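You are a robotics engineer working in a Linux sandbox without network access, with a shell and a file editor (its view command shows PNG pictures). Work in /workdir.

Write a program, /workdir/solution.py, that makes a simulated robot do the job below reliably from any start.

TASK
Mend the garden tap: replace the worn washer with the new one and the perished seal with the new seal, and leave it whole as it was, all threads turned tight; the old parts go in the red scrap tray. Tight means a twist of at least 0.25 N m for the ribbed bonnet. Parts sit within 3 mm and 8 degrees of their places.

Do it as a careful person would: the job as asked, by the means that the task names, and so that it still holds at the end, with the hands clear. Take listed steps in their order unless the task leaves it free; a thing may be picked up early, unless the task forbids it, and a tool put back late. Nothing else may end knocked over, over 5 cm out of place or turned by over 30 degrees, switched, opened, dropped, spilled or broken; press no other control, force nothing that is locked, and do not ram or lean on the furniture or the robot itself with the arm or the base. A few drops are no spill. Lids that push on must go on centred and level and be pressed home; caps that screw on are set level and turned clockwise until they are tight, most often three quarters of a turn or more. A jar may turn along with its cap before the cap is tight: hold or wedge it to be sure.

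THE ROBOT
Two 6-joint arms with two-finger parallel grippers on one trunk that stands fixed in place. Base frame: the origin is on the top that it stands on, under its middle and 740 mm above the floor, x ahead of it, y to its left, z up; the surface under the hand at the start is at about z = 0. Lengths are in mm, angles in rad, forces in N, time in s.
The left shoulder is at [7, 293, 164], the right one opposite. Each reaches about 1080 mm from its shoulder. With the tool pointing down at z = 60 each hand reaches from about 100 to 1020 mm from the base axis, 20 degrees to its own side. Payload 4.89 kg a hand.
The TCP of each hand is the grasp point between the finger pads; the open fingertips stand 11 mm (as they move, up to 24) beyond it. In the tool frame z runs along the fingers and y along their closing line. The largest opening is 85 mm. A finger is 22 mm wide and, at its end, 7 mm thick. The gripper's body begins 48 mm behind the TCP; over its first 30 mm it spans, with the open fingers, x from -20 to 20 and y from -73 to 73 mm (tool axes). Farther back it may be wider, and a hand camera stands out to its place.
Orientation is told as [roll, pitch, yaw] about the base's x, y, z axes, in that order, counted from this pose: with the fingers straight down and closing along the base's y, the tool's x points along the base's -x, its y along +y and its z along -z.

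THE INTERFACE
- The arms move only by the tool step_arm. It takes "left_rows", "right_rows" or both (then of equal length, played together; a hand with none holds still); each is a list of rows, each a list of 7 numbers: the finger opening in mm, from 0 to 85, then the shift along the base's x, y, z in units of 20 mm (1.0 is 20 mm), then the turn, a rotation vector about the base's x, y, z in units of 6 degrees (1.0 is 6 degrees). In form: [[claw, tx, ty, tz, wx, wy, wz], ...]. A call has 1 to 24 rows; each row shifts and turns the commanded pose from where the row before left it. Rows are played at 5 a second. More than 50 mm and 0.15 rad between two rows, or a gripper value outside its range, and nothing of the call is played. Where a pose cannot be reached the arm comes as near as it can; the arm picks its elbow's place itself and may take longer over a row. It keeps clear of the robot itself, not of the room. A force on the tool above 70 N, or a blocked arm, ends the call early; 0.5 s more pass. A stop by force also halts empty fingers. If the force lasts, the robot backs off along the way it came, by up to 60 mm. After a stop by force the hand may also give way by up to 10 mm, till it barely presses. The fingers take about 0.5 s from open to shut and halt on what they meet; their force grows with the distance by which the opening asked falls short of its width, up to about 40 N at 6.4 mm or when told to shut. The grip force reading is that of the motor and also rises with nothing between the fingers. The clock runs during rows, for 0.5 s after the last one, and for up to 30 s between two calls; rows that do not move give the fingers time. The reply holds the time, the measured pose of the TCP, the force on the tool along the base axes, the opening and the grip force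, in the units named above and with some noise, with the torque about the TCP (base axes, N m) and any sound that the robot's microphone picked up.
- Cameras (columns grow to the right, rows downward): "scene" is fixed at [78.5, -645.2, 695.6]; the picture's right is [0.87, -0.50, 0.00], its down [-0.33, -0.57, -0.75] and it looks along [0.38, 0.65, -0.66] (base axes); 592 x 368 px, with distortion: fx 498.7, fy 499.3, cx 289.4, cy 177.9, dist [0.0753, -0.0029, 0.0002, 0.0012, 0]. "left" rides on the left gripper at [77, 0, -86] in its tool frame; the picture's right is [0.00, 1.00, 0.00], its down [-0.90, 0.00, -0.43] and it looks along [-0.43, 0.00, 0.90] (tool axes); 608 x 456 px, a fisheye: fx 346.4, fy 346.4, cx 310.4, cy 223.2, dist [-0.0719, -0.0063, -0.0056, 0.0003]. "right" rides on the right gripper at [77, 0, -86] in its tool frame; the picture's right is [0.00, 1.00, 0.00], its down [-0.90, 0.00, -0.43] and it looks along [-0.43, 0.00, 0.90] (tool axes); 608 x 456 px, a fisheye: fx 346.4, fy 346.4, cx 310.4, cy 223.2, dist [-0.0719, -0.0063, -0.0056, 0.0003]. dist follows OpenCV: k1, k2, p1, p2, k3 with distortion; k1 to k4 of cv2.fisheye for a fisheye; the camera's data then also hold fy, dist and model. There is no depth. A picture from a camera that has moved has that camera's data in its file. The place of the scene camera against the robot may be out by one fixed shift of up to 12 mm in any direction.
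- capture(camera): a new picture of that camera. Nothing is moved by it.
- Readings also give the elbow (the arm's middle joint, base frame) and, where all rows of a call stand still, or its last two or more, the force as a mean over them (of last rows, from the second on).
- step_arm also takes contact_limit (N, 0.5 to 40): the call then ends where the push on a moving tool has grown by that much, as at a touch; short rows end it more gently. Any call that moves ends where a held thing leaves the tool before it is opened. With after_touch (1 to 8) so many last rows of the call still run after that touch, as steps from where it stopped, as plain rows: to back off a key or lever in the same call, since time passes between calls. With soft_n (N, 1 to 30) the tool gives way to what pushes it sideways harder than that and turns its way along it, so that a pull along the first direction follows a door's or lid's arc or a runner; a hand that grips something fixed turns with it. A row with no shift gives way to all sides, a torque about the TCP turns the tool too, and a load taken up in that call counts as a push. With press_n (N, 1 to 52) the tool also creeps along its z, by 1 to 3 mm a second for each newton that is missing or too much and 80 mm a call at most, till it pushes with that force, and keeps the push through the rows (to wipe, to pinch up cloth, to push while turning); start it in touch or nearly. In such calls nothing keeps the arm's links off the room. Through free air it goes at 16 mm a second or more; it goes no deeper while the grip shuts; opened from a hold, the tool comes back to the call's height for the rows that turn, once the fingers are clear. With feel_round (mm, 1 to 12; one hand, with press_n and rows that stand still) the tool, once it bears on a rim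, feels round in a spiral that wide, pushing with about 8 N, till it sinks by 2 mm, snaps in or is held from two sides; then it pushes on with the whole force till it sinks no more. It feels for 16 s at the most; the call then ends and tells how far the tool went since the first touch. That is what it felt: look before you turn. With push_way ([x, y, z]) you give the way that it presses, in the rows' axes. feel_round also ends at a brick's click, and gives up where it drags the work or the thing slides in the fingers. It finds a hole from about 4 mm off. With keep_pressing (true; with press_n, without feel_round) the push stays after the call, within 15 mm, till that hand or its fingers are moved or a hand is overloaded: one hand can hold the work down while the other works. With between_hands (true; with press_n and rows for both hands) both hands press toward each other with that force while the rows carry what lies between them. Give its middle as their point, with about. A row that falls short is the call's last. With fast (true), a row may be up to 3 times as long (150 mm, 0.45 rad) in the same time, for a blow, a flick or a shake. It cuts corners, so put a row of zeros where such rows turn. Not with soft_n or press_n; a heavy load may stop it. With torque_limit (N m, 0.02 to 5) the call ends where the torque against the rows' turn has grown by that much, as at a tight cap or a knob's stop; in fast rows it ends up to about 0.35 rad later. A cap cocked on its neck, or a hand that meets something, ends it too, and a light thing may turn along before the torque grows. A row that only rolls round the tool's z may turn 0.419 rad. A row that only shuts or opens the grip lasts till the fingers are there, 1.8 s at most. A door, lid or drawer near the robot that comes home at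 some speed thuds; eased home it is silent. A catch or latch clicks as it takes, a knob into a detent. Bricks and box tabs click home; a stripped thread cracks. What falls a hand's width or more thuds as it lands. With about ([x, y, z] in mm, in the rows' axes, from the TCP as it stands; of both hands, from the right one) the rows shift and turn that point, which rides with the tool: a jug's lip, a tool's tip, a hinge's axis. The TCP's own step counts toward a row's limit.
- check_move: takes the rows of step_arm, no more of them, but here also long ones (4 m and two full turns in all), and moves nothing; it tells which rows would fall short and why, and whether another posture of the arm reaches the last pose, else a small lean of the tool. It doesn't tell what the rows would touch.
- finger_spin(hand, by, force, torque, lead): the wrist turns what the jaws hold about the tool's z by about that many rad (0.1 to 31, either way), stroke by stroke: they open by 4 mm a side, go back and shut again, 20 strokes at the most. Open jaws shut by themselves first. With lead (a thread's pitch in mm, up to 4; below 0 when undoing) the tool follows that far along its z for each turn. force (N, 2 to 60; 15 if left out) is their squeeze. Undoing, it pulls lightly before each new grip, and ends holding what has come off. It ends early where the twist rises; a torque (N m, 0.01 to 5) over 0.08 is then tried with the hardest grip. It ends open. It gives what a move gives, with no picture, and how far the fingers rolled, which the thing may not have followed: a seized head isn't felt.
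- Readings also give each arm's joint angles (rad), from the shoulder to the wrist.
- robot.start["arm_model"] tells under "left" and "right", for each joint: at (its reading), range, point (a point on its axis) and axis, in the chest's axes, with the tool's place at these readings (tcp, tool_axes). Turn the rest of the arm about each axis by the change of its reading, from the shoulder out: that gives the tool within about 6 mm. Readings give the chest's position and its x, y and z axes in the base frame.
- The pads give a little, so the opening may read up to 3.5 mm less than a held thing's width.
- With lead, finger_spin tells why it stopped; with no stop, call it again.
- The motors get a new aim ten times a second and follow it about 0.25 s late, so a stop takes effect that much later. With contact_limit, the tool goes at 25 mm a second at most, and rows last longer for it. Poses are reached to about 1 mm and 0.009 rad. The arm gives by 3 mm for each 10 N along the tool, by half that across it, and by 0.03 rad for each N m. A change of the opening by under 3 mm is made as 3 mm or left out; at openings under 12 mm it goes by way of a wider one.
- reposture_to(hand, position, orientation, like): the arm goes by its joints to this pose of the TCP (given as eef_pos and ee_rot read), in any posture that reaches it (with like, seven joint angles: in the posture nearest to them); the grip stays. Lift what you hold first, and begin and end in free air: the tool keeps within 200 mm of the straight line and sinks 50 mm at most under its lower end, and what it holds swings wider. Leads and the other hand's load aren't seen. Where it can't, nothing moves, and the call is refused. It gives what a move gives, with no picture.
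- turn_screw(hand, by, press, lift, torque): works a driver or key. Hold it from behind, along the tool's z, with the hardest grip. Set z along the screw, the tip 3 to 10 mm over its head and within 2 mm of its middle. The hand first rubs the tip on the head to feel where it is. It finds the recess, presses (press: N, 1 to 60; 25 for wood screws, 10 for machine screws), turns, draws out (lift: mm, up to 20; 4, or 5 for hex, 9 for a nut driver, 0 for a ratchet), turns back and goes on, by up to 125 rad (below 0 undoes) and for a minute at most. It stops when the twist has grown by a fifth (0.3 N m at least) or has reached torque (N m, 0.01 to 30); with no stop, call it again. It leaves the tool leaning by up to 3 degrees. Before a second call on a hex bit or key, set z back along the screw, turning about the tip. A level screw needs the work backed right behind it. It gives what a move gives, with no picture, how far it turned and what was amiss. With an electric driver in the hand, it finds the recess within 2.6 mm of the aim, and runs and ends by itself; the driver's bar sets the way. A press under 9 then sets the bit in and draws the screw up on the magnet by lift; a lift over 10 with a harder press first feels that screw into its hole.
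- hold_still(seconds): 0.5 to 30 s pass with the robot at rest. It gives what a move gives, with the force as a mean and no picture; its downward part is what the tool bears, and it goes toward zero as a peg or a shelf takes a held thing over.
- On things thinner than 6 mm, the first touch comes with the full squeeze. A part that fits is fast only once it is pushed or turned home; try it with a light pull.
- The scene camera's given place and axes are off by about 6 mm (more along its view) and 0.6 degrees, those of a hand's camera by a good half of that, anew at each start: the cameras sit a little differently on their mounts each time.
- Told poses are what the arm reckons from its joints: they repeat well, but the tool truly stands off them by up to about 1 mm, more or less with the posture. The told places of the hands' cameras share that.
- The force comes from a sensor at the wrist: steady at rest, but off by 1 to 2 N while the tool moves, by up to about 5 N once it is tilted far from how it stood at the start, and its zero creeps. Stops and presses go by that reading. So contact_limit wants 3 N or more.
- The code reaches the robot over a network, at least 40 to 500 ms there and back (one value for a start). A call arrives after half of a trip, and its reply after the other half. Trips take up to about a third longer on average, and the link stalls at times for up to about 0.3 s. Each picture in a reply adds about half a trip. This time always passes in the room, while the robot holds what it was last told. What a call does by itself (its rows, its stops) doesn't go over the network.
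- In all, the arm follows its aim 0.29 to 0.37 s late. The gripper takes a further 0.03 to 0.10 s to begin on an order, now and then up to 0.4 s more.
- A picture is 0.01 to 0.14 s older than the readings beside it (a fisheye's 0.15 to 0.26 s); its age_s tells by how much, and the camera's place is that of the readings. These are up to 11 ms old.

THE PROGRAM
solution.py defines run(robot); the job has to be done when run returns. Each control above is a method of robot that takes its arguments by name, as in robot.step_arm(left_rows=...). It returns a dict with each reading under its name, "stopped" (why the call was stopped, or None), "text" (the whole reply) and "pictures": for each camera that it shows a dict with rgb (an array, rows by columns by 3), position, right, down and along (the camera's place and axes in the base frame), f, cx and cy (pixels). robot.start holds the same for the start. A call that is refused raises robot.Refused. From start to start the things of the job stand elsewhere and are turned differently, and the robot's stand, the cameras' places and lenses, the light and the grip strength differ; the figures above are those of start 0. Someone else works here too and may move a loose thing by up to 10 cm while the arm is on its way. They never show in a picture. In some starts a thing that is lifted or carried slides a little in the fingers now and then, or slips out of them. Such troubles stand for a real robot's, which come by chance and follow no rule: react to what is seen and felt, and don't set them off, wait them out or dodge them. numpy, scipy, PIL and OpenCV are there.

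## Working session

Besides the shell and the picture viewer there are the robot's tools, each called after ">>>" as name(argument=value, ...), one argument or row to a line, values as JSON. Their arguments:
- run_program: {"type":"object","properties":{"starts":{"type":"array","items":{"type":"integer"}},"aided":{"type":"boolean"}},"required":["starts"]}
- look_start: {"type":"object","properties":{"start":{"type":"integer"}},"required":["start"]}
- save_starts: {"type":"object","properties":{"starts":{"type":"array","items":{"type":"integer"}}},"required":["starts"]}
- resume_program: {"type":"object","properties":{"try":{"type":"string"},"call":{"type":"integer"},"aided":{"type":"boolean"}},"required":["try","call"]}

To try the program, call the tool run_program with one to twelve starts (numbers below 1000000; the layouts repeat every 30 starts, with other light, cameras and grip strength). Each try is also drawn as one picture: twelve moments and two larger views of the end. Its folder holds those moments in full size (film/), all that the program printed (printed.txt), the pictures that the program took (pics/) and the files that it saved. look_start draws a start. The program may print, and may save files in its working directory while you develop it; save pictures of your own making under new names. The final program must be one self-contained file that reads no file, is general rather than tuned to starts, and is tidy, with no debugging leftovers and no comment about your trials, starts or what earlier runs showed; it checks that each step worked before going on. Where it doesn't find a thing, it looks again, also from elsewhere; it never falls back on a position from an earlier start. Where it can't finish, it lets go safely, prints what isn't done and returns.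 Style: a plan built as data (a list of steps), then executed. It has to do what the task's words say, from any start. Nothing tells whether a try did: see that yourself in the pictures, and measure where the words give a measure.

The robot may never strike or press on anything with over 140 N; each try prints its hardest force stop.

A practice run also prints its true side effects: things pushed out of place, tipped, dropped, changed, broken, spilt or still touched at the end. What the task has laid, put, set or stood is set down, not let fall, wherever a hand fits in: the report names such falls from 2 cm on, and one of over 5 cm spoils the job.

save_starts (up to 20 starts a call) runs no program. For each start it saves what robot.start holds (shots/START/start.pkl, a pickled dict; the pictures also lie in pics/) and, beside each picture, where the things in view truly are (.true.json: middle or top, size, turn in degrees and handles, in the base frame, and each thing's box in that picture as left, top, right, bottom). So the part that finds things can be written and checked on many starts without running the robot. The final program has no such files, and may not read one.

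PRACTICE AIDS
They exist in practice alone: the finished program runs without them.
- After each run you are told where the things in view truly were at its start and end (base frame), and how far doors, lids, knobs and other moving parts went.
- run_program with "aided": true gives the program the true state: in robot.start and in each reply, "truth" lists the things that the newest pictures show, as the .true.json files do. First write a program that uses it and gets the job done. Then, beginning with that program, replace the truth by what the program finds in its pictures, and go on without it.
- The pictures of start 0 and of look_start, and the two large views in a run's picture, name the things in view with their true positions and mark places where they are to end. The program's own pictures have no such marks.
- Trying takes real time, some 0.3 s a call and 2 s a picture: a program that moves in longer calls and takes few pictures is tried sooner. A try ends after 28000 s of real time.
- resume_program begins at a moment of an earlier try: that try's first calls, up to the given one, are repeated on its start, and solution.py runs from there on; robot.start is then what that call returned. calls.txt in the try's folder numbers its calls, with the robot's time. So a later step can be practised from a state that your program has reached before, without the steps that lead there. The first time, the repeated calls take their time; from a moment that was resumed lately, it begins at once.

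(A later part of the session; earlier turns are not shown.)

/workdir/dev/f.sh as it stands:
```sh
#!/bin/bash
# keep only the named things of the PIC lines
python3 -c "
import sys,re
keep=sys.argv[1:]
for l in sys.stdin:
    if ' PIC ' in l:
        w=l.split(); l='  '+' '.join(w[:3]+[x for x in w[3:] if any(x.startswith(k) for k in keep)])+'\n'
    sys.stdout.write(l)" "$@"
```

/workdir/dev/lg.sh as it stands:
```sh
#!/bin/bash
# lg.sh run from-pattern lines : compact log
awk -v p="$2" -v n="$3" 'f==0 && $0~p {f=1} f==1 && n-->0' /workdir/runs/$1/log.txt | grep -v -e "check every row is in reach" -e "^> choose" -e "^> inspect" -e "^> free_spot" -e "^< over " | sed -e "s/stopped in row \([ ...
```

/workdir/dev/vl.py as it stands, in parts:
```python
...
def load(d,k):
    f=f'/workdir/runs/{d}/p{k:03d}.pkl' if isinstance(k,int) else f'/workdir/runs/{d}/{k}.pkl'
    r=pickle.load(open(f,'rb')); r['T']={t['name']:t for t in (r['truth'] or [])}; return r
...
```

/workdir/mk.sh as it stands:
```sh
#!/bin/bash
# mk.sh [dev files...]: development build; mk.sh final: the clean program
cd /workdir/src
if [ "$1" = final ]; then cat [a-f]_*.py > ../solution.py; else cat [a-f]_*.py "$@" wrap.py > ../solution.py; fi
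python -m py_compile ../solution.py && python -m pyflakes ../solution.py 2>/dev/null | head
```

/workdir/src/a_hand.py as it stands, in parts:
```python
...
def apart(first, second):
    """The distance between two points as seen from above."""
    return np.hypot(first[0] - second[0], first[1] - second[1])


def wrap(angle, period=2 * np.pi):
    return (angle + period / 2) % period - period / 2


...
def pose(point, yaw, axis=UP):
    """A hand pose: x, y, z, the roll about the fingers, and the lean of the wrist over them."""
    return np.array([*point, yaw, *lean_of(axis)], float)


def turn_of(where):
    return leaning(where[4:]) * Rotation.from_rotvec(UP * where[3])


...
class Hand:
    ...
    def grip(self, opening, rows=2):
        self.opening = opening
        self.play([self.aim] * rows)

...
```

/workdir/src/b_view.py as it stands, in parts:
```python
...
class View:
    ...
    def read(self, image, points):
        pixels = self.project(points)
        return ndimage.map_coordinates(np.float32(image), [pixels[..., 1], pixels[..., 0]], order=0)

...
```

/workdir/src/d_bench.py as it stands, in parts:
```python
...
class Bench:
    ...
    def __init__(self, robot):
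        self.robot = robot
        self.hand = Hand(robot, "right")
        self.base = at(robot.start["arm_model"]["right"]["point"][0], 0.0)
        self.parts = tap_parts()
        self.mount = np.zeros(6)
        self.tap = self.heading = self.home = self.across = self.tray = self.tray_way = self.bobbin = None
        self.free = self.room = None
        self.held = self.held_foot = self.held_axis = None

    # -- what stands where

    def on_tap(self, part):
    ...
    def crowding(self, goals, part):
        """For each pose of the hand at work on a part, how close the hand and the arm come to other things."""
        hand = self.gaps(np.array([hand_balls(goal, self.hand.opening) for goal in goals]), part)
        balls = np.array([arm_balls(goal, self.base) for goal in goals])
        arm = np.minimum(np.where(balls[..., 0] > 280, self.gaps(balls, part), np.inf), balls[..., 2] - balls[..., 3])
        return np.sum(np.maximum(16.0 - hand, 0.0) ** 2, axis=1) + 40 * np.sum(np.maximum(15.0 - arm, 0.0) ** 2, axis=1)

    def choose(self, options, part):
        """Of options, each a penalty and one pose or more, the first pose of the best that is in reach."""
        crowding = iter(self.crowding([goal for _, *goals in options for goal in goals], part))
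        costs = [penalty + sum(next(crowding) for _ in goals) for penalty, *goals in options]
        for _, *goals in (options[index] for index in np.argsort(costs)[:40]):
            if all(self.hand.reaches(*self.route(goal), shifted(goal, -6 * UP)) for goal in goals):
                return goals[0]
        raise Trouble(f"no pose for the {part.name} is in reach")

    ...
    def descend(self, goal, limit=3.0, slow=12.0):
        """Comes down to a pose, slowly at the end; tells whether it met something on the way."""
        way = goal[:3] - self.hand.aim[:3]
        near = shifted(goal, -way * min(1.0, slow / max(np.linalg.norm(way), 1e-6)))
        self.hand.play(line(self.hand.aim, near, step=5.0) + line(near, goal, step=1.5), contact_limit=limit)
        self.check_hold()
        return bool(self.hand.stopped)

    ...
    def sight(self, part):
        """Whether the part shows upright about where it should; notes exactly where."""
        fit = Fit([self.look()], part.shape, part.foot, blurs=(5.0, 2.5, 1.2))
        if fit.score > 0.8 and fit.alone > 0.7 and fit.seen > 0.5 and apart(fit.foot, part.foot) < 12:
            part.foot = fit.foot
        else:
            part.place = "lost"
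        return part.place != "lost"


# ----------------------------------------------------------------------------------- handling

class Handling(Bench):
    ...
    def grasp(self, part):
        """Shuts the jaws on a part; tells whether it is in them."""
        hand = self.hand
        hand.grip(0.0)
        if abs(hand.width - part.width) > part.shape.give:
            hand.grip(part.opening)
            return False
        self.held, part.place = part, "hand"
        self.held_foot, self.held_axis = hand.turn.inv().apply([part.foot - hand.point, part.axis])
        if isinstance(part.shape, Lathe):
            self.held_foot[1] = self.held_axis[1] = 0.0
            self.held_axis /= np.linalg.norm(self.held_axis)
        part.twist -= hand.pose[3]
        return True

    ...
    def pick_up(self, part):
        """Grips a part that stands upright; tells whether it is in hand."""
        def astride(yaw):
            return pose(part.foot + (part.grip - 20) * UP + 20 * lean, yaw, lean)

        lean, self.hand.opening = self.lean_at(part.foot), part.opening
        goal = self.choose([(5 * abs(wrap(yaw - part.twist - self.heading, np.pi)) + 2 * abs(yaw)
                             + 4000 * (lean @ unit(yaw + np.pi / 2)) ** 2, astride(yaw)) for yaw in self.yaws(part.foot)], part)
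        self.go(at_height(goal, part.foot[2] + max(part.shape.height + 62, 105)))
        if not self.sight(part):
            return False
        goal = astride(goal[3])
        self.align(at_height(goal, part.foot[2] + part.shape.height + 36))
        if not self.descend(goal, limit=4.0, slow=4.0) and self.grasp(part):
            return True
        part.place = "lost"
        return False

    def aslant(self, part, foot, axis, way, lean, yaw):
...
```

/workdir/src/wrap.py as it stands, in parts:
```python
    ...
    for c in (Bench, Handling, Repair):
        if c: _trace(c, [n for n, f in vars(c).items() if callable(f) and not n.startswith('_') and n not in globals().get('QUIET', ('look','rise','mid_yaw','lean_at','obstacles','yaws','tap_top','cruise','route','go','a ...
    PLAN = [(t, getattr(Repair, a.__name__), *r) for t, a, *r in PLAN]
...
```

```bash
cd /workdir && dev/lg.sh 055_start103 'RESULT handwheel found' 400 200 | dev/f.sh handwh | grep -v -e '^> study' -e '^< study' -e '^> search' -e '^< search' -e 'PIC' | cut -c1-170 | grep -v 'w 70\.' | head -120
```

```text
RESULT handwheel found [343.91  59.92  11.25] 180 true ([344.0,60.0,11.0],180) [sc 1.00 al 1.00 seen 1.00 ov 0.93]
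> fetch ['handwheel'] 
  #627 step1 t1068 [343.6,60.6,155.6] [~,-3.142] F [0.0,0.6,-0.2] Tz 0.02 w 69.9  
  #629 step2 t1069 [344.2,59.8,156.3] [~,-3.142] F [-0.3,0.2,-0.3] Tz 0.02 w 69.9  
  #632 step7 t1071 [344.1,59.9,156.2] [~,1.049] F [0.1,0.8,-0.8] Tz 0.01 w 69.9  
  #635 step7 t1074 [344.0,60.0,156.0] [~,-1.047] F [0.4,0.0,-0.2] Tz 0.03 w 69.9  
   AT handwheel bench [343.68  59.76  11.25] tilt 180 way -180 [sc 1.00 al 1.00 seen 1.00 ov 0.93]
> turn_up ['handwheel'] 
< choose [348.9,68.8,22.36,1.05,-0.87,0.5]
  #638 step20 t1080 [349.0,68.7,72.7] [0.004,0.997,1.047] F [0.1,1.3,-1.3] Tz 0.14 w 60.1  
  #639 step17 t1085 [349.2,68.5,22.4] [0.003,0.995,1.047] F [-0.2,1.1,-1.2] Tz 0.17 w 60.1 {cl: 3.0} 
> grasp ['handwheel'] 
  #640 step2 t1087 [349.2,68.5,22.4] [0.003,0.995,1.047] F [-0.2,0.7,-1.2] Tz 0.17 w 41.2  
< grasp True
  #641 step5 t1088 [349.0,68.4,42.7] [0.003,0.995,1.047] F [-0.4,0.8,-2.1] Tz 0.15 w 41.2  
> put_aside [] 
< choose [164.05,156.09,30.63,1.05,0.5,-0.29]
  #644 step16 t1093 [164.4,155.6,156.8] [0.0,-0.58,1.046] F [0.1,0.3,0.1] Tz -0.01 w 41.2  
> set_down [[164.05,156.09,30.63,1.05,0.5,-0.29],'bench'] 
  #646 step3 t1094 [163.8,156.0,53.1] [0.0,-0.578,1.046] F [-0.1,0.4,0.5] Tz 0.02 w 41.2  
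  #647 step12 t1096 [164.0,156.4,30.5] [0.0,-0.578,1.046] F [0.7,1.0,1.3] Tz 0.01 w 41.2 {cl: 3.0} ['TOUCH 9l']
> release ['bench'] 
  #648 step2 t1098 [164.0,156.4,30.5] [0.0,-0.578,1.046] F [0.3,0.8,0.9] Tz -0.01 w 60.5  
  #649 step5 t1100 [163.7,156.0,74.5] [0.0,-0.578,1.046] F [0.4,0.4,-0.2] Tz 0.0 w 60.5  
  #650 step2 t1101 [163.6,155.6,155.8] [0.0,-0.578,1.046] F [0.0,0.4,0.1] Tz -0.02 w 60.5  
   AT handwheel bench [178.15 159.04  20.3 ] tilt 90 way 60 [sc 1.00 al 0.95 seen 1.00 ov 0.88]
> turn_up ['handwheel'] 
< choose [186.77,173.91,27.41,1.05,-0.87,0.5]
  #662 step20 t1118 [186.2,173.4,77.3] [0.004,1.0,1.049] F [-0.3,0.8,-1.4] Tz 0.17 w 60.5  
  #663 step2 t1119 [187.1,174.2,77.4] [0.004,0.999,1.051] F [-0.1,0.5,-1.2] Tz 0.13 w 60.5  
  #664 step17 t1123 [187.0,173.7,27.7] [0.004,0.999,1.051] F [-0.1,1.2,-1.4] Tz 0.15 w 60.5 {cl: 3.0} 
> grasp ['handwheel'] 
  #665 step2 t1125 [187.0,173.8,27.8] [0.004,1.0,1.049] F [-0.5,0.9,-1.4] Tz 0.15 w 41.2  
< grasp True
  #666 step5 t1127 [187.0,173.6,47.7] [0.004,1.0,1.049] F [-0.1,0.6,-1.9] Tz 0.1 w 41.2  
> put_aside [] 
< choose [164.25,-9.5,28.46,-1.05,-0.49,-0.29]
  #668 step21 t1132 [164.7,-10.2,156.6] [-0.005,-0.571,-1.042] F [-0.5,2.4,-1.1] Tz -0.02 w 41.2  
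> set_down [[164.25,-9.5,28.46,-1.05,-0.49,-0.29],'bench'] 
  #670 step3 t1134 [164.5,-9.6,50.6] [-0.004,-0.567,-1.046] F [-0.6,1.9,-1.2] Tz -0.01 w 40.8  
  #671 step12 t1136 [164.8,-9.5,26.4] [-0.004,-0.567,-1.046] F [-0.6,2.0,-1.1] Tz 0.03 w 40.8 {cl: 3.0} ['TOUCH 10']
> release ['bench'] 
  #672 step2 t1138 [164.8,-9.6,26.4] [-0.004,-0.567,-1.046] F [-0.7,2.2,-1.6] Tz 0.0 w 60.1  
  #673 step3 t1139 [164.6,-9.6,54.8] [-0.002,-0.567,-1.047] F [-0.3,1.9,-2.0] Tz -0.03 w 60.1  
  #674 step3 t1140 [164.5,-9.7,156.1] [-0.002,-0.565,-1.045] F [-0.6,2.4,-1.3] Tz -0.03 w 60.1  
  #676 step6 t1142 [168.5,-15.7,156.9] [~,-1.049] F [-0.4,0.6,-0.6] Tz 0.02 w 69.9  
  #679 step7 t1145 [168.2,-15.7,155.4] [~,1.043] F [-0.1,0.4,-0.7] Tz 0.02 w 69.9  
  #682 step7 t1147 [168.1,-15.7,155.2] [~,3.14] F [0.0,0.9,0.0] Tz 0.03 w 69.9  
   AT handwheel bench [167.8  -16.65  11.25] tilt 0 way 0 [sc 1.00 al 1.00 seen 1.00 ov 0.94]
> pick_up ['handwheel'] 
< choose [167.8,-16.65,22.7,0.79,0.0,0.0]
  #685 step20 t1154 [168.1,-16.4,104.6] [~,0.784] F [0.2,0.5,0.1] Tz 0.05 w 60.1  
> sight ['handwheel'] 
< sight True
   AT handwheel bench [167.74 -16.66  11.25] tilt 0 way 0 [sc 1.00 al 1.00 seen 1.00 ov 0.94]
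  #687 step3 t1155 [168.0,-16.5,58.5] [~,0.784] F [0.5,0.3,0.0] Tz 0.05 w 60.1  
  #688 step10 t1158 [167.9,-16.0,27.5] [~,0.784] F [0.3,0.6,0.6] Tz 0.04 w 60.1 {cl: 4.0} ['TOUCH 9l']
< pick_up False
  #689 step3 t1159 [167.7,-16.8,156.1] [~,0.784] F [0.0,0.2,-0.4] Tz 0.02 w 60.1  
  #691 step6 t1161 [167.8,-16.8,155.8] [~,-1.045] F [0.0,0.5,-0.7] Tz 0.02 w 69.9  
  #694 step7 t1163 [168.4,-16.8,156.3] [~,1.051] F [0.3,0.4,0.0] Tz 0.03 w 69.9  
  #697 step7 t1166 [167.2,-16.8,156.8] [~,-3.14] F [0.3,0.2,0.3] Tz 0.02 w 69.9  
   AT handwheel bench [167.74 -16.74  11.25] tilt 0 way 0 [sc 1.00 al 1.00 seen 1.00 ov 0.94]
> pick_up ['handwheel'] 
< choose [167.74,-16.74,22.7,0.79,0.0,0.0]
  #700 step10 t1170 [167.7,-16.4,104.7] [~,0.784] F [-0.3,0.1,0.1] Tz 0.05 w 60.1  
> sight ['handwheel'] 
< sight True
   AT handwheel bench [167.67 -16.59  11.25] tilt 0 way 0 [sc 1.00 al 1.00 seen 1.00 ov 0.94]
  #702 step3 t1172 [167.6,-17.0,58.2] [~,0.784] F [-0.1,0.6,0.0] Tz 0.04 w 60.1  
  #703 step10 t1174 [168.1,-16.3,27.6] [~,0.784] F [-0.7,1.6,0.7] Tz 0.05 w 60.1 {cl: 4.0} ['TOUCH 10']
< pick_up False
  #704 step3 t1176 [166.7,-17.6,155.5] [~,0.784] F [0.1,0.5,0.0] Tz 0.04 w 60.1  
  #706 step6 t1178 [168.2,-16.4,156.3] [~,-1.045] F [0.0,0.3,-0.4] Tz 0.05 w 69.9  
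  #709 step7 t1180 [168.0,-16.3,156.3] [~,1.051] F [0.6,0.8,-0.7] Tz 0.05 w 69.9  
  #712 step7 t1183 [168.0,-16.3,156.1] [~,-3.14] F [-0.2,0.4,-0.2] Tz 0.04 w 69.9  
   AT handwheel bench [167.67 -16.88  11.25] tilt 0 way 0 [sc 1.00 al 1.00 seen 1.00 ov 0.94]
> pick_up ['handwheel'] 
< choose [167.67,-16.88,22.7,0.79,0.0,0.0]
  #715 step10 t1187 [167.9,-16.6,105.0] [~,0.784] F [0.2,0.6,0.4] Tz 0.04 w 60.1  
> sight ['handwheel'] 
< sight True
   AT handwheel bench [167.45 -16.81  11.25] tilt 0 way 0 [sc 1.00 al 1.00 seen 1.00 ov 0.93]
  #717 step3 t1189 [167.7,-16.9,59.0] [~,0.784] F [0.5,0.6,0.3] Tz 0.04 w 60.1  
  #718 step10 t1191 [167.5,-16.6,27.7] [~,0.784] F [-0.3,0.6,0.4] Tz 0.04 w 60.1 {cl: 4.0} ['TOUCH 9l']
< pick_up False
  #719 step3 t1192 [167.1,-17.5,155.6] [~,0.784] F [0.1,0.4,0.0] Tz 0.02 w 60.1  
  #721 step6 t1194 [167.5,-16.8,155.9] [~,-1.042] F [0.5,-0.4,-0.4] Tz 0.03 w 69.9  
  #724 step7 t1197 [167.4,-16.9,155.8] [~,1.052] F [0.4,0.6,-0.1] Tz 0.03 w 69.9  
  #727 step7 t1199 [167.3,-16.8,156.2] [~,3.142] F [0.2,0.5,-0.2] Tz 0.04 w 69.9  
   AT handwheel bench [167.71 -16.68  11.25] tilt 0 way 0 [sc 1.00 al 1.00 seen 1.00 ov 0.94]
> pick_up ['handwheel'] 
< choose [167.71,-16.68,22.7,0.79,0.0,0.0]
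  #730 step10 t1204 [167.4,-16.9,105.0] [~,0.785] F [0.2,0.4,-0.1] Tz 0.04 w 60.1  
> sight ['handwheel'] 
< sight True
   AT handwheel bench [167.53 -16.66  11.25] tilt 0 way 0 [sc 1.00 al 1.00 seen 1.00 ov 0.94]
  #732 step3 t1205 [167.3,-16.9,58.7] [~,0.788] F [0.5,0.3,-0.1] Tz 0.04 w 60.1  
  #733 step10 t1208 [167.4,-16.7,27.6] [~,0.785] F [0.0,0.5,0.9] Tz 0.05 w 60.1 {cl: 4.0} ['TOUCH 9l']
< pick_up False
  #734 step3 t1209 [167.2,-16.9,155.5] [~,0.785] F [0.5,0.4,-0.3] Tz 0.03 w 60.1  
  #736 step6 t1211 [167.4,-16.8,155.7] [~,-1.051] F [0.4,0.6,-0.5] Tz 0.03 w 69.9  
  #739 step7 t1214 [167.3,-16.9,156.4] [~,1.049] F [0.2,0.6,-0.6] Tz 0.04 w 69.9  
  #742 step7 t1216 [167.1,-17.0,156.0] [~,3.141] F [0.7,0.7,-0.1] Tz 0.02 w 69.9  
   AT handwheel bench [167.67 -16.69  11.25] tilt 0 way 0 [sc 1.00 al 1.00 seen 1.00 ov 0.94]
> pick_up ['handwheel'] 
< choose [167.67,-16.69,22.7,0.79,0.0,0.0]
  #745 step10 t1220 [168.3,-16.6,104.7] [~,0.785] F [0.2,0.3,0.4] Tz 0.06 w 60.1  
> sight ['handwheel'] 
< sight True
   AT handwheel bench [167.57 -16.46  11.25] tilt 0 way 0 [sc 1.00 al 1.00 seen 1.00 ov 0.93]
  #747 step3 t1222 [167.5,-16.5,59.3] [~,0.785] F [0.3,0.8,0.2] Tz 0.04 w 60.1  
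  #748 step10 t1225 [167.8,-16.3,27.5] [~,0.785] F [-0.5,0.5,0.9] Tz 0.04 w 60.1 {cl: 4.0} ['TOUCH 10']
< pick_up False
  #749 step3 t1226 [167.7,-16.6,156.0] [~,0.785] F [0.2,0.3,0.0] Tz 0.02 w 60.1  
  #751 step6 t1228 [167.6,-16.6,155.7] [~,-1.044] F [0.2,0.3,-0.6] Tz 0.02 w 69.9  
  #754 step7 t1230 [167.5,-16.6,155.7] [~,1.046] F [0.0,0.7,-0.1] Tz 0.02 w 69.9  
  #757 step7 t1233 [167.5,-16.5,155.5] [~,3.139] F [0.7,0.2,-0.7] Tz 0.03 w 69.9  
   AT handwheel bench [167.67 -16.58  11.25] tilt 0 way 0 [sc 1.00 al 1.00 seen 1.00 ov 0.94]
> pick_up ['handwheel'] 
```

```bash
cd /workdir && python - <<'E'
import pickle,glob
last=None
for f in sorted(glob.glob('runs/055_start103/p*.pkl')):
    r=pickle.load(open(f,'rb'))
    for t in r['truth'] or []:
        if 'leaflet' in t['name']:
            c=[round(v) for v in t['centre']]
            if c!=last: print(f,c,r['pos'],r['rot']); last=c
E
```

```text
runs/055_start103/p001.pkl [504, -183, 133] [176.5, -103.4, 105.3] [0.004, 0.005, 0.259]
runs/055_start103/p002.pkl [507, -184, 133] [392.4, -49.7, 154.9] [0.0, -0.002, 0.0]
runs/055_start103/p050.pkl [510, -184, 133] [433.6, 88.5, 134.8] [0.002, 0.005, 2.093]
runs/055_start103/p053.pkl [511, -184, 133] [433.9, 89.3, 135.0] [0.007, -0.004, 2.096]
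runs/055_start103/p056.pkl [512, -184, 133] [433.3, 88.7, 135.1] [-0.002, -0.006, 2.094]
runs/055_start103/p059.pkl [513, -184, 133] [435.4, 87.8, 135.1] [-0.002, 0.007, 2.091]
runs/055_start103/p062.pkl [514, -184, 133] [188.9, 92.7, 190.5] [0.002, 0.96, 1.053]
runs/055_start103/p102.pkl [515, -184, 133] [362.2, -34.5, 155.8] [0.003, -0.003, -2.096]
```

```bash
cd /workdir && awk '/PIC 46 /{f=1} f&&n++<75' runs/055_start103/log.txt | dev/f.sh zzz | grep -v -e 'check every' -e '^<' | cut -c1-150; grep -h leaflet -A3 shots/103/*.true.json 2>/dev/null | head -20; ls shots | head -40 | tr '\n' ' '
```

```text
  #233 PIC 46
   AT spindle bench [423.68  59.96   8.67] tilt 95 way -109 [sc 0.97 al 0.98 seen 1.00 ov 0.86]
RESULT spindle found [423.68  59.96   8.67] 95 true ([425.0, 61.0, 8.0], 97) [sc 0.97 al 0.98 seen 1.00 ov 0.86]
> fetch ['spindle'] 
> search ['spindle'] 
> study ['spindle', [433.4, 88.48, 11.37]] 
  #234 step1 t533 [424.7, 60.4, 156.0] [0.0, -0.004, 3.142] F [0.5, -0.2, -0.3] Tz 0.0 w 70.5  
  #236 step10 t536 [433.5, 88.3, 135.2] [0.002, 0.002, 2.093] F [0.5, -0.1, -0.3] Tz 0.02 w 70.5  
  #237 PIC 47
  #239 step9 t538 [433.7, 88.5, 135.0] [-0.004, 0.002, 0.003] F [0.5, -0.1, -0.1] Tz 0.02 w 70.5  
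  #240 PIC 48
  #242 step9 t541 [433.8, 88.7, 135.4] [-0.004, -0.002, -2.093] F [0.0, -0.2, 0.1] Tz 0.03 w 70.5  
  #243 PIC 49
   AT spindle bench [423.97  60.11   8.67] tilt 95 way -109 [sc 0.97 al 0.98 seen 1.00 ov 0.87]
> turn_up ['spindle'] 
  #244 step1 t545 [434.0, 88.8, 155.9] [-0.004, -0.002, -2.091] F [0.1, 0.0, -0.7] Tz 0.0 w 70.5  
> choose  
  #246 step24 t550 [421.7, 50.0, 155.6] [0.105, -0.66, 1.079] F [0.5, -0.2, 0.6] Tz 0.04 w 32.4  
  #247 step4 t552 [420.9, 49.1, 76.9] [0.001, -0.703, 1.241] F [0.7, -0.3, 0.9] Tz 0.06 w 32.4  
  #248 step2 t553 [420.2, 49.9, 76.9] [0.001, -0.703, 1.241] F [0.4, -1.0, 0.9] Tz 0.07 w 32.4  
  #249 step16 t555 [419.7, 49.7, 46.3] [0.001, -0.702, 1.241] F [0.4, -0.2, 0.9] Tz 0.03 w 32.4 {'contact_limit': 3.0} ['stopped in row 9 (right hand)
  #250 step1 t556 [420.4, 49.3, 47.6] [0.003, -0.703, 1.241] F [0.2, -0.5, 0.3] Tz 0.02 w 32.4  
> grasp ['spindle'] 
  #251 step2 t558 [420.4, 49.2, 47.6] [0.003, -0.703, 1.25] F [0.6, -0.8, 0.3] Tz 0.08 w 0.0  
  #252 step2 t559 [420.4, 49.2, 47.6] [0.003, -0.703, 1.25] F [0.5, -0.6, 0.3] Tz 0.06 w 32.0  
> search ['spindle'] 
> study ['spindle', [433.59, 88.66, 11.37]] 
  #253 step3 t560 [419.7, 49.7, 155.7] [0.003, -0.703, 1.25] F [0.5, 0.0, 0.4] Tz 0.02 w 32.0  
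  #255 step10 t563 [433.6, 88.5, 134.8] [0.002, 0.005, 2.093] F [-0.1, 0.1, -0.1] Tz 0.02 w 69.9  
  #256 PIC 50
  #258 step9 t566 [433.8, 88.7, 135.1] [0.0, -0.002, 0.002] F [-0.1, -0.6, -0.1] Tz 0.03 w 69.9  
  #259 PIC 51
  #261 step9 t569 [434.0, 88.8, 135.0] [0.002, -0.004, -2.093] F [0.2, -0.4, -0.1] Tz 0.02 w 69.9  
  #262 PIC 52
   AT spindle bench [423.98  60.26   8.67] tilt 95 way -109 [sc 0.96 al 0.98 seen 1.00 ov 0.86]
> turn_up ['spindle'] 
  #263 step1 t572 [433.8, 89.1, 155.9] [0.002, -0.002, -2.091] F [0.4, 0.3, -0.7] Tz -0.01 w 69.9  
> choose  
  #265 step24 t578 [421.8, 49.9, 156.0] [0.098, -0.665, 1.078] F [0.6, 0.0, 0.7] Tz 0.04 w 32.0  
  #266 step4 t579 [421.0, 49.5, 77.1] [0.007, -0.7, 1.238] F [0.9, -0.1, 0.7] Tz 0.06 w 32.0  
  #267 step2 t580 [420.1, 49.7, 77.0] [0.007, -0.698, 1.237] F [1.2, -0.1, 0.8] Tz 0.08 w 32.0  
  #268 step16 t583 [420.0, 49.6, 40.1] [-0.003, -0.698, 1.245] F [0.5, -0.2, 0.8] Tz 0.02 w 32.0 {'contact_limit': 3.0} ['stopped in row 10 (right han
  #269 step1 t584 [420.3, 50.4, 42.3] [-0.004, -0.7, 1.244] F [0.2, 0.0, 0.5] Tz 0.0 w 32.0  
> grasp ['spindle'] 
  #270 step2 t585 [420.3, 50.3, 42.2] [-0.004, -0.7, 1.244] F [0.3, 0.0, 0.6] Tz 0.01 w 0.0  
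  #271 step2 t586 [420.3, 50.3, 42.2] [-0.004, -0.7, 1.244] F [0.3, 0.0, 0.9] Tz 0.01 w 32.0  
> search ['spindle'] 
> study ['spindle', [433.62, 88.81, 11.37]] 
  #272 step3 t588 [420.3, 50.0, 156.4] [-0.004, -0.698, 1.244] F [0.3, -0.1, 0.7] Tz 0.0 w 32.0  
  #274 step10 t591 [433.9, 89.3, 135.0] [0.007, -0.004, 2.096] F [0.3, -0.1, -0.1] Tz 0.02 w 69.9  
  #275 PIC 53
  #277 step9 t594 [434.0, 89.4, 135.0] [0.0, 0.002, 0.0] F [-0.1, 0.4, 0.1] Tz 0.03 w 69.9  
  #278 PIC 54
  #280 step9 t596 [433.9, 89.1, 134.9] [0.0, -0.002, -2.093] F [0.7, 0.1, 0.1] Tz 0.01 w 69.9  
0 1 10 11 12 13 14 15 16 17 18 19 2 20 21 22 23 24 25 26 27 28 29 3 4 5 6 7 8 9 
```

```bash
cd /workdir && ls shots/13 shots/13/pics; python - <<'E'
import json,glob
for f in glob.glob('shots/13/pics/*scene*.true.json'):
    for t in json.load(open(f)) if isinstance(json.load(open(f)),list) else json.load(open(f))['things']:
        print(t)
E
cat dev/w8.py
```

```text
shots/13:
pics
start.pkl

shots/13/pics:
000_left.json
000_left.png
000_left.true.json
000_right.json
000_right.png
000_right.true.json
000_scene.json
000_scene.png
000_scene.true.json
{'name': 'new washer', 'centre': [353.0, -29.0, 16.0], 'size': [19.0, 19.0, 32.0], 'yaw': 37.0, 'tilt': 0, 'foot_top_z': [0.0, 33.0], 'box': [265, 193, 275, 209]}
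{'name': 'new seal', 'centre': [248.0, -195.0, 21.0], 'size': [37.0, 37.0, 4.0], 'yaw': -92.0, 'tilt': 0, 'foot_top_z': [19.0, 23.0], 'box': [336, 161, 354, 171]}
{'name': 'brass spindle', 'centre': [268.0, -50.0, 125.0], 'size': [20.0, 20.0, 60.0], 'yaw': -90.0, 'tilt': 0, 'foot_top_z': [95.0, 155.0], 'box': [311, 155, 318, 158]}
{'name': 'ribbed bonnet', 'centre': [268.0, -50.0, 110.0], 'size': [38.0, 38.0, 37.0], 'yaw': -90.0, 'tilt': 0, 'foot_top_z': [92.0, 129.0], 'box': [303, 154, 324, 178]}
{'name': 'blue handwheel', 'centre': [268.0, -50.0, 152.0], 'size': [41.0, 41.0, 22.0], 'yaw': -90.0, 'tilt': 0, 'foot_top_z': [140.0, 163.0], 'box': [303, 136, 327, 155]}
{'name': 'perished seal', 'centre': [268.0, -50.0, 90.0], 'size': [37.0, 37.0, 4.0], 'yaw': -90.0, 'tilt': 0, 'foot_top_z': [88.0, 92.0], 'box': [304, 175, 324, 180]}
{'name': 'tap scrap', 'top': [288.0, 200.0, 4.0], 'size': [124.0, 84.0], 'yaw': -90.0}
{'name': 'garden tap leaflet', 'centre': [504.0, -183.0, 133.0], 'size': [420.0, 193.0, 265.0], 'yaw': -93.0, 'tilt': 0, 'foot_top_z': [0.0, 265.0], 'box': [139, 9, 312, 216]}
{'name': 'lid', 'centre': [678.0, 430.0, 153.0], 'size': [66.0, 66.0, 46.0], 'yaw': -90.0, 'tilt': 0, 'foot_top_z': [130.0, 176.0]}
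{'name': 'penetrating oil can', 'centre': [678.0, 430.0, 81.0], 'size': [66.0, 66.0, 162.0], 'yaw': -90.0, 'tilt': 0, 'foot_top_z': [0.0, 162.0]}
{'name': 'steel parts dish', 'centre': [648.0, -570.0, 21.0], 'size': [150.0, 146.0, 42.0], 'yaw': -90.0, 'tilt': 0, 'foot_top_z': [0.0, 42.0]}
{'name': 'red scrap tray', 'centre': [288.0, 200.0, 11.0], 'size': [130.0, 90.0, 22.0], 'yaw': -90.0, 'tilt': 0, 'foot_top_z': [0.0, 22.0], 'box': [204, 255, 286, 333]}
import sys,re,os,glob,pickle
for _f in sorted(glob.glob('/workdir/src/[a-e]_*.py')): exec(compile(open(_f).read(),_f,'exec'))
np.set_printoptions(suppress=True,precision=0,linewidth=200)
s=pickle.load(open('/workdir/shots/13/start.pkl','rb')); base=at(s['arm_model']['right']['point'][0],0)
print(s['right_eef_pos'],s['right_elbow']); print(arm_balls(pose(s['right_eef_pos'],0),base))
st=pickle.load(open('/workdir/runs/046_start103/state129.pkl','rb'))
job=Repair.__new__(Repair); job.parts=tap_parts()
for n,d in st.pop('parts').items(): vars(job.parts[n]).update({k:d[k] for k in ('foot','axis','place') if d[k] is not None})
st['room']=np.float64(st['room']); st['room']-=CELL*ndimage.distance_transform_edt(st['room']==0); vars(job).update(st)
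for g in [pose((379,93,99),0,tipped(AHEAD,0.85)),pose((352,-74,23),-1.56,tipped(-LEFT,1.0)),pose((353,-29,44),0),pose((360,88,30),0,tipped(LEFT,1.0))]:
    b=arm_balls(g,base); print(b[:,:3].round().tolist(),job.gaps(b,job.parts['bonnet']))
```

View /workdir/runs/055_start103/film.png

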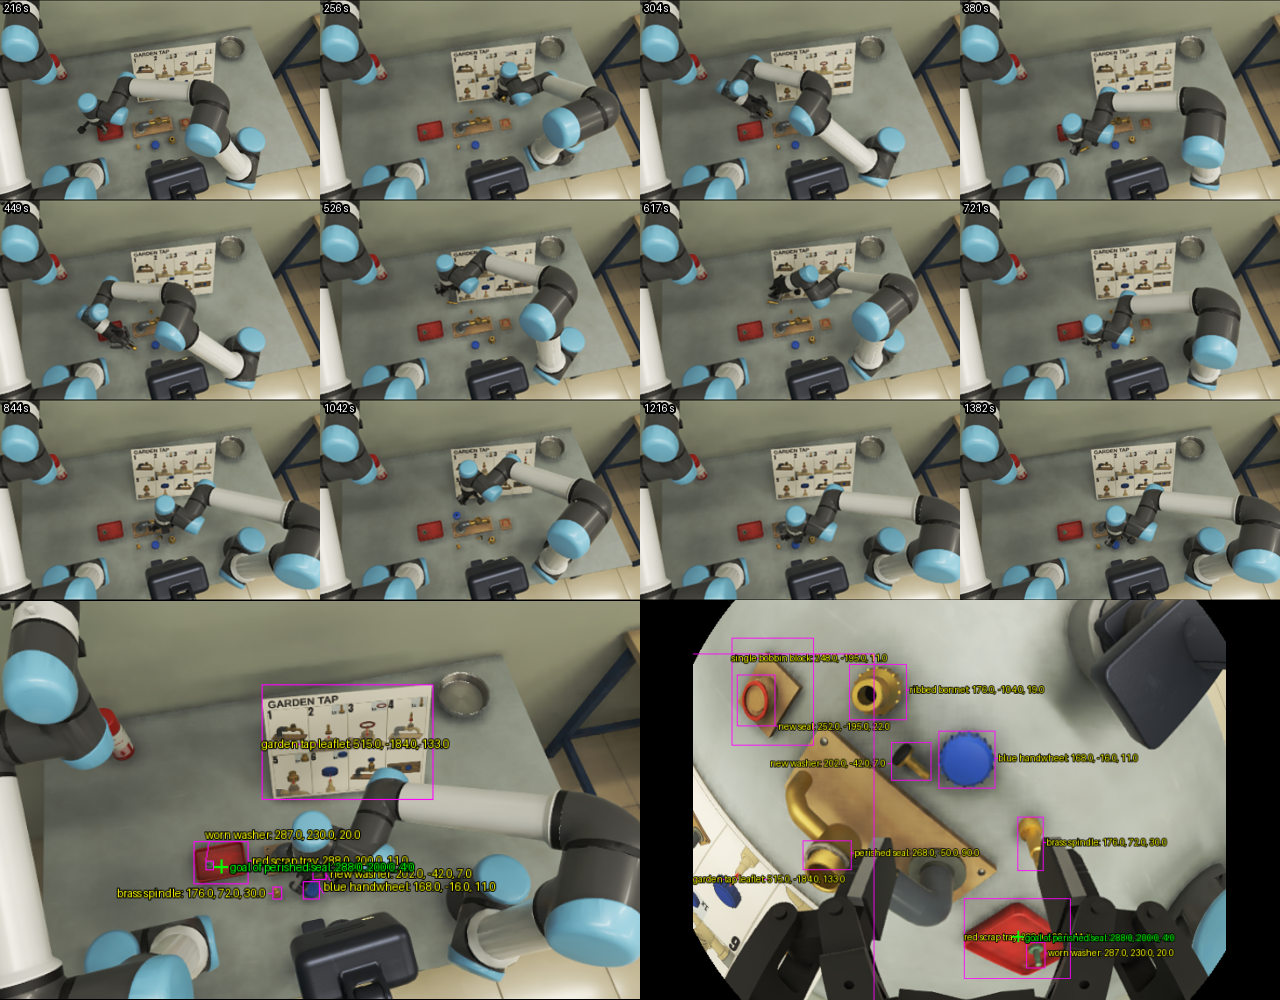

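```bash
cd /workdir && python - <<'E'
import re
p='src/d_bench.py'; s=open(p).read()
s=s.replace("""        self.held = self.held_foot = self.held_axis = None

    # -- what""","""        self.held = self.held_foot = self.held_axis = None
        self.balked = []

    # -- what""")
s=s.replace("""        return np.sum(np.maximum(16.0 - hand, 0.0) ** 2, axis=1) + 40 * np.sum(np.maximum(15.0 - arm, 0.0) ** 2, axis=1)
""","""        tight = np.maximum(16.0 - hand, 0.0) ** 2 + 20 * np.maximum(2.0 - hand, 0.0) ** 2
        return tight.sum(axis=1) + 40 * np.sum(np.maximum(15.0 - arm, 0.0) ** 2, axis=1)

    def balks(self, goal):
        \"\"\"How often a grip has failed with the fingers placed much as in this pose.\"\"\"
        return sum(apart(goal, other) < 25 and np.diag((turn_of(goal).inv() * turn_of(other)).as_matrix())[1:] ** 2 @ [1, 1] > 1.8
                   for other in self.balked)
""")
s=s.replace("""        costs = [penalty + sum(next(crowding) for _ in goals) for penalty, *goals in options]""",
"""        costs = [penalty + 2500 * self.balks(goals[0]) + sum(next(crowding) for _ in goals) for penalty, *goals in options]""")
s=s.replace("""            hand.grip(part.opening)
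            return False
        self.held, part.place""","""            hand.grip(part.opening)
            self.balked.append(hand.aim)
            return False
        self.balked.clear()
        self.held, part.place""")
s=s.replace("""        if not self.descend(goal, limit=4.0, slow=4.0) and self.grasp(part):
            return True
        part.place = "lost"
        return False
""","""        part.place = "lost"
        if self.descend(goal, limit=4.0, slow=4.0):
            self.balked.append(goal)
            return False
        return self.grasp(part)
""")
open(p,'w').write(s)
p='src/wrap.py'; s=open(p).read()
s=s.replace("'gaps','ways_down'","'gaps','ways_down','balks'").replace("    vars(job).update(st)","    st.setdefault('balked', []); vars(job).update(st)")
open(p,'w').write(s)
E
./mk.sh
```

```text
(no output)
```

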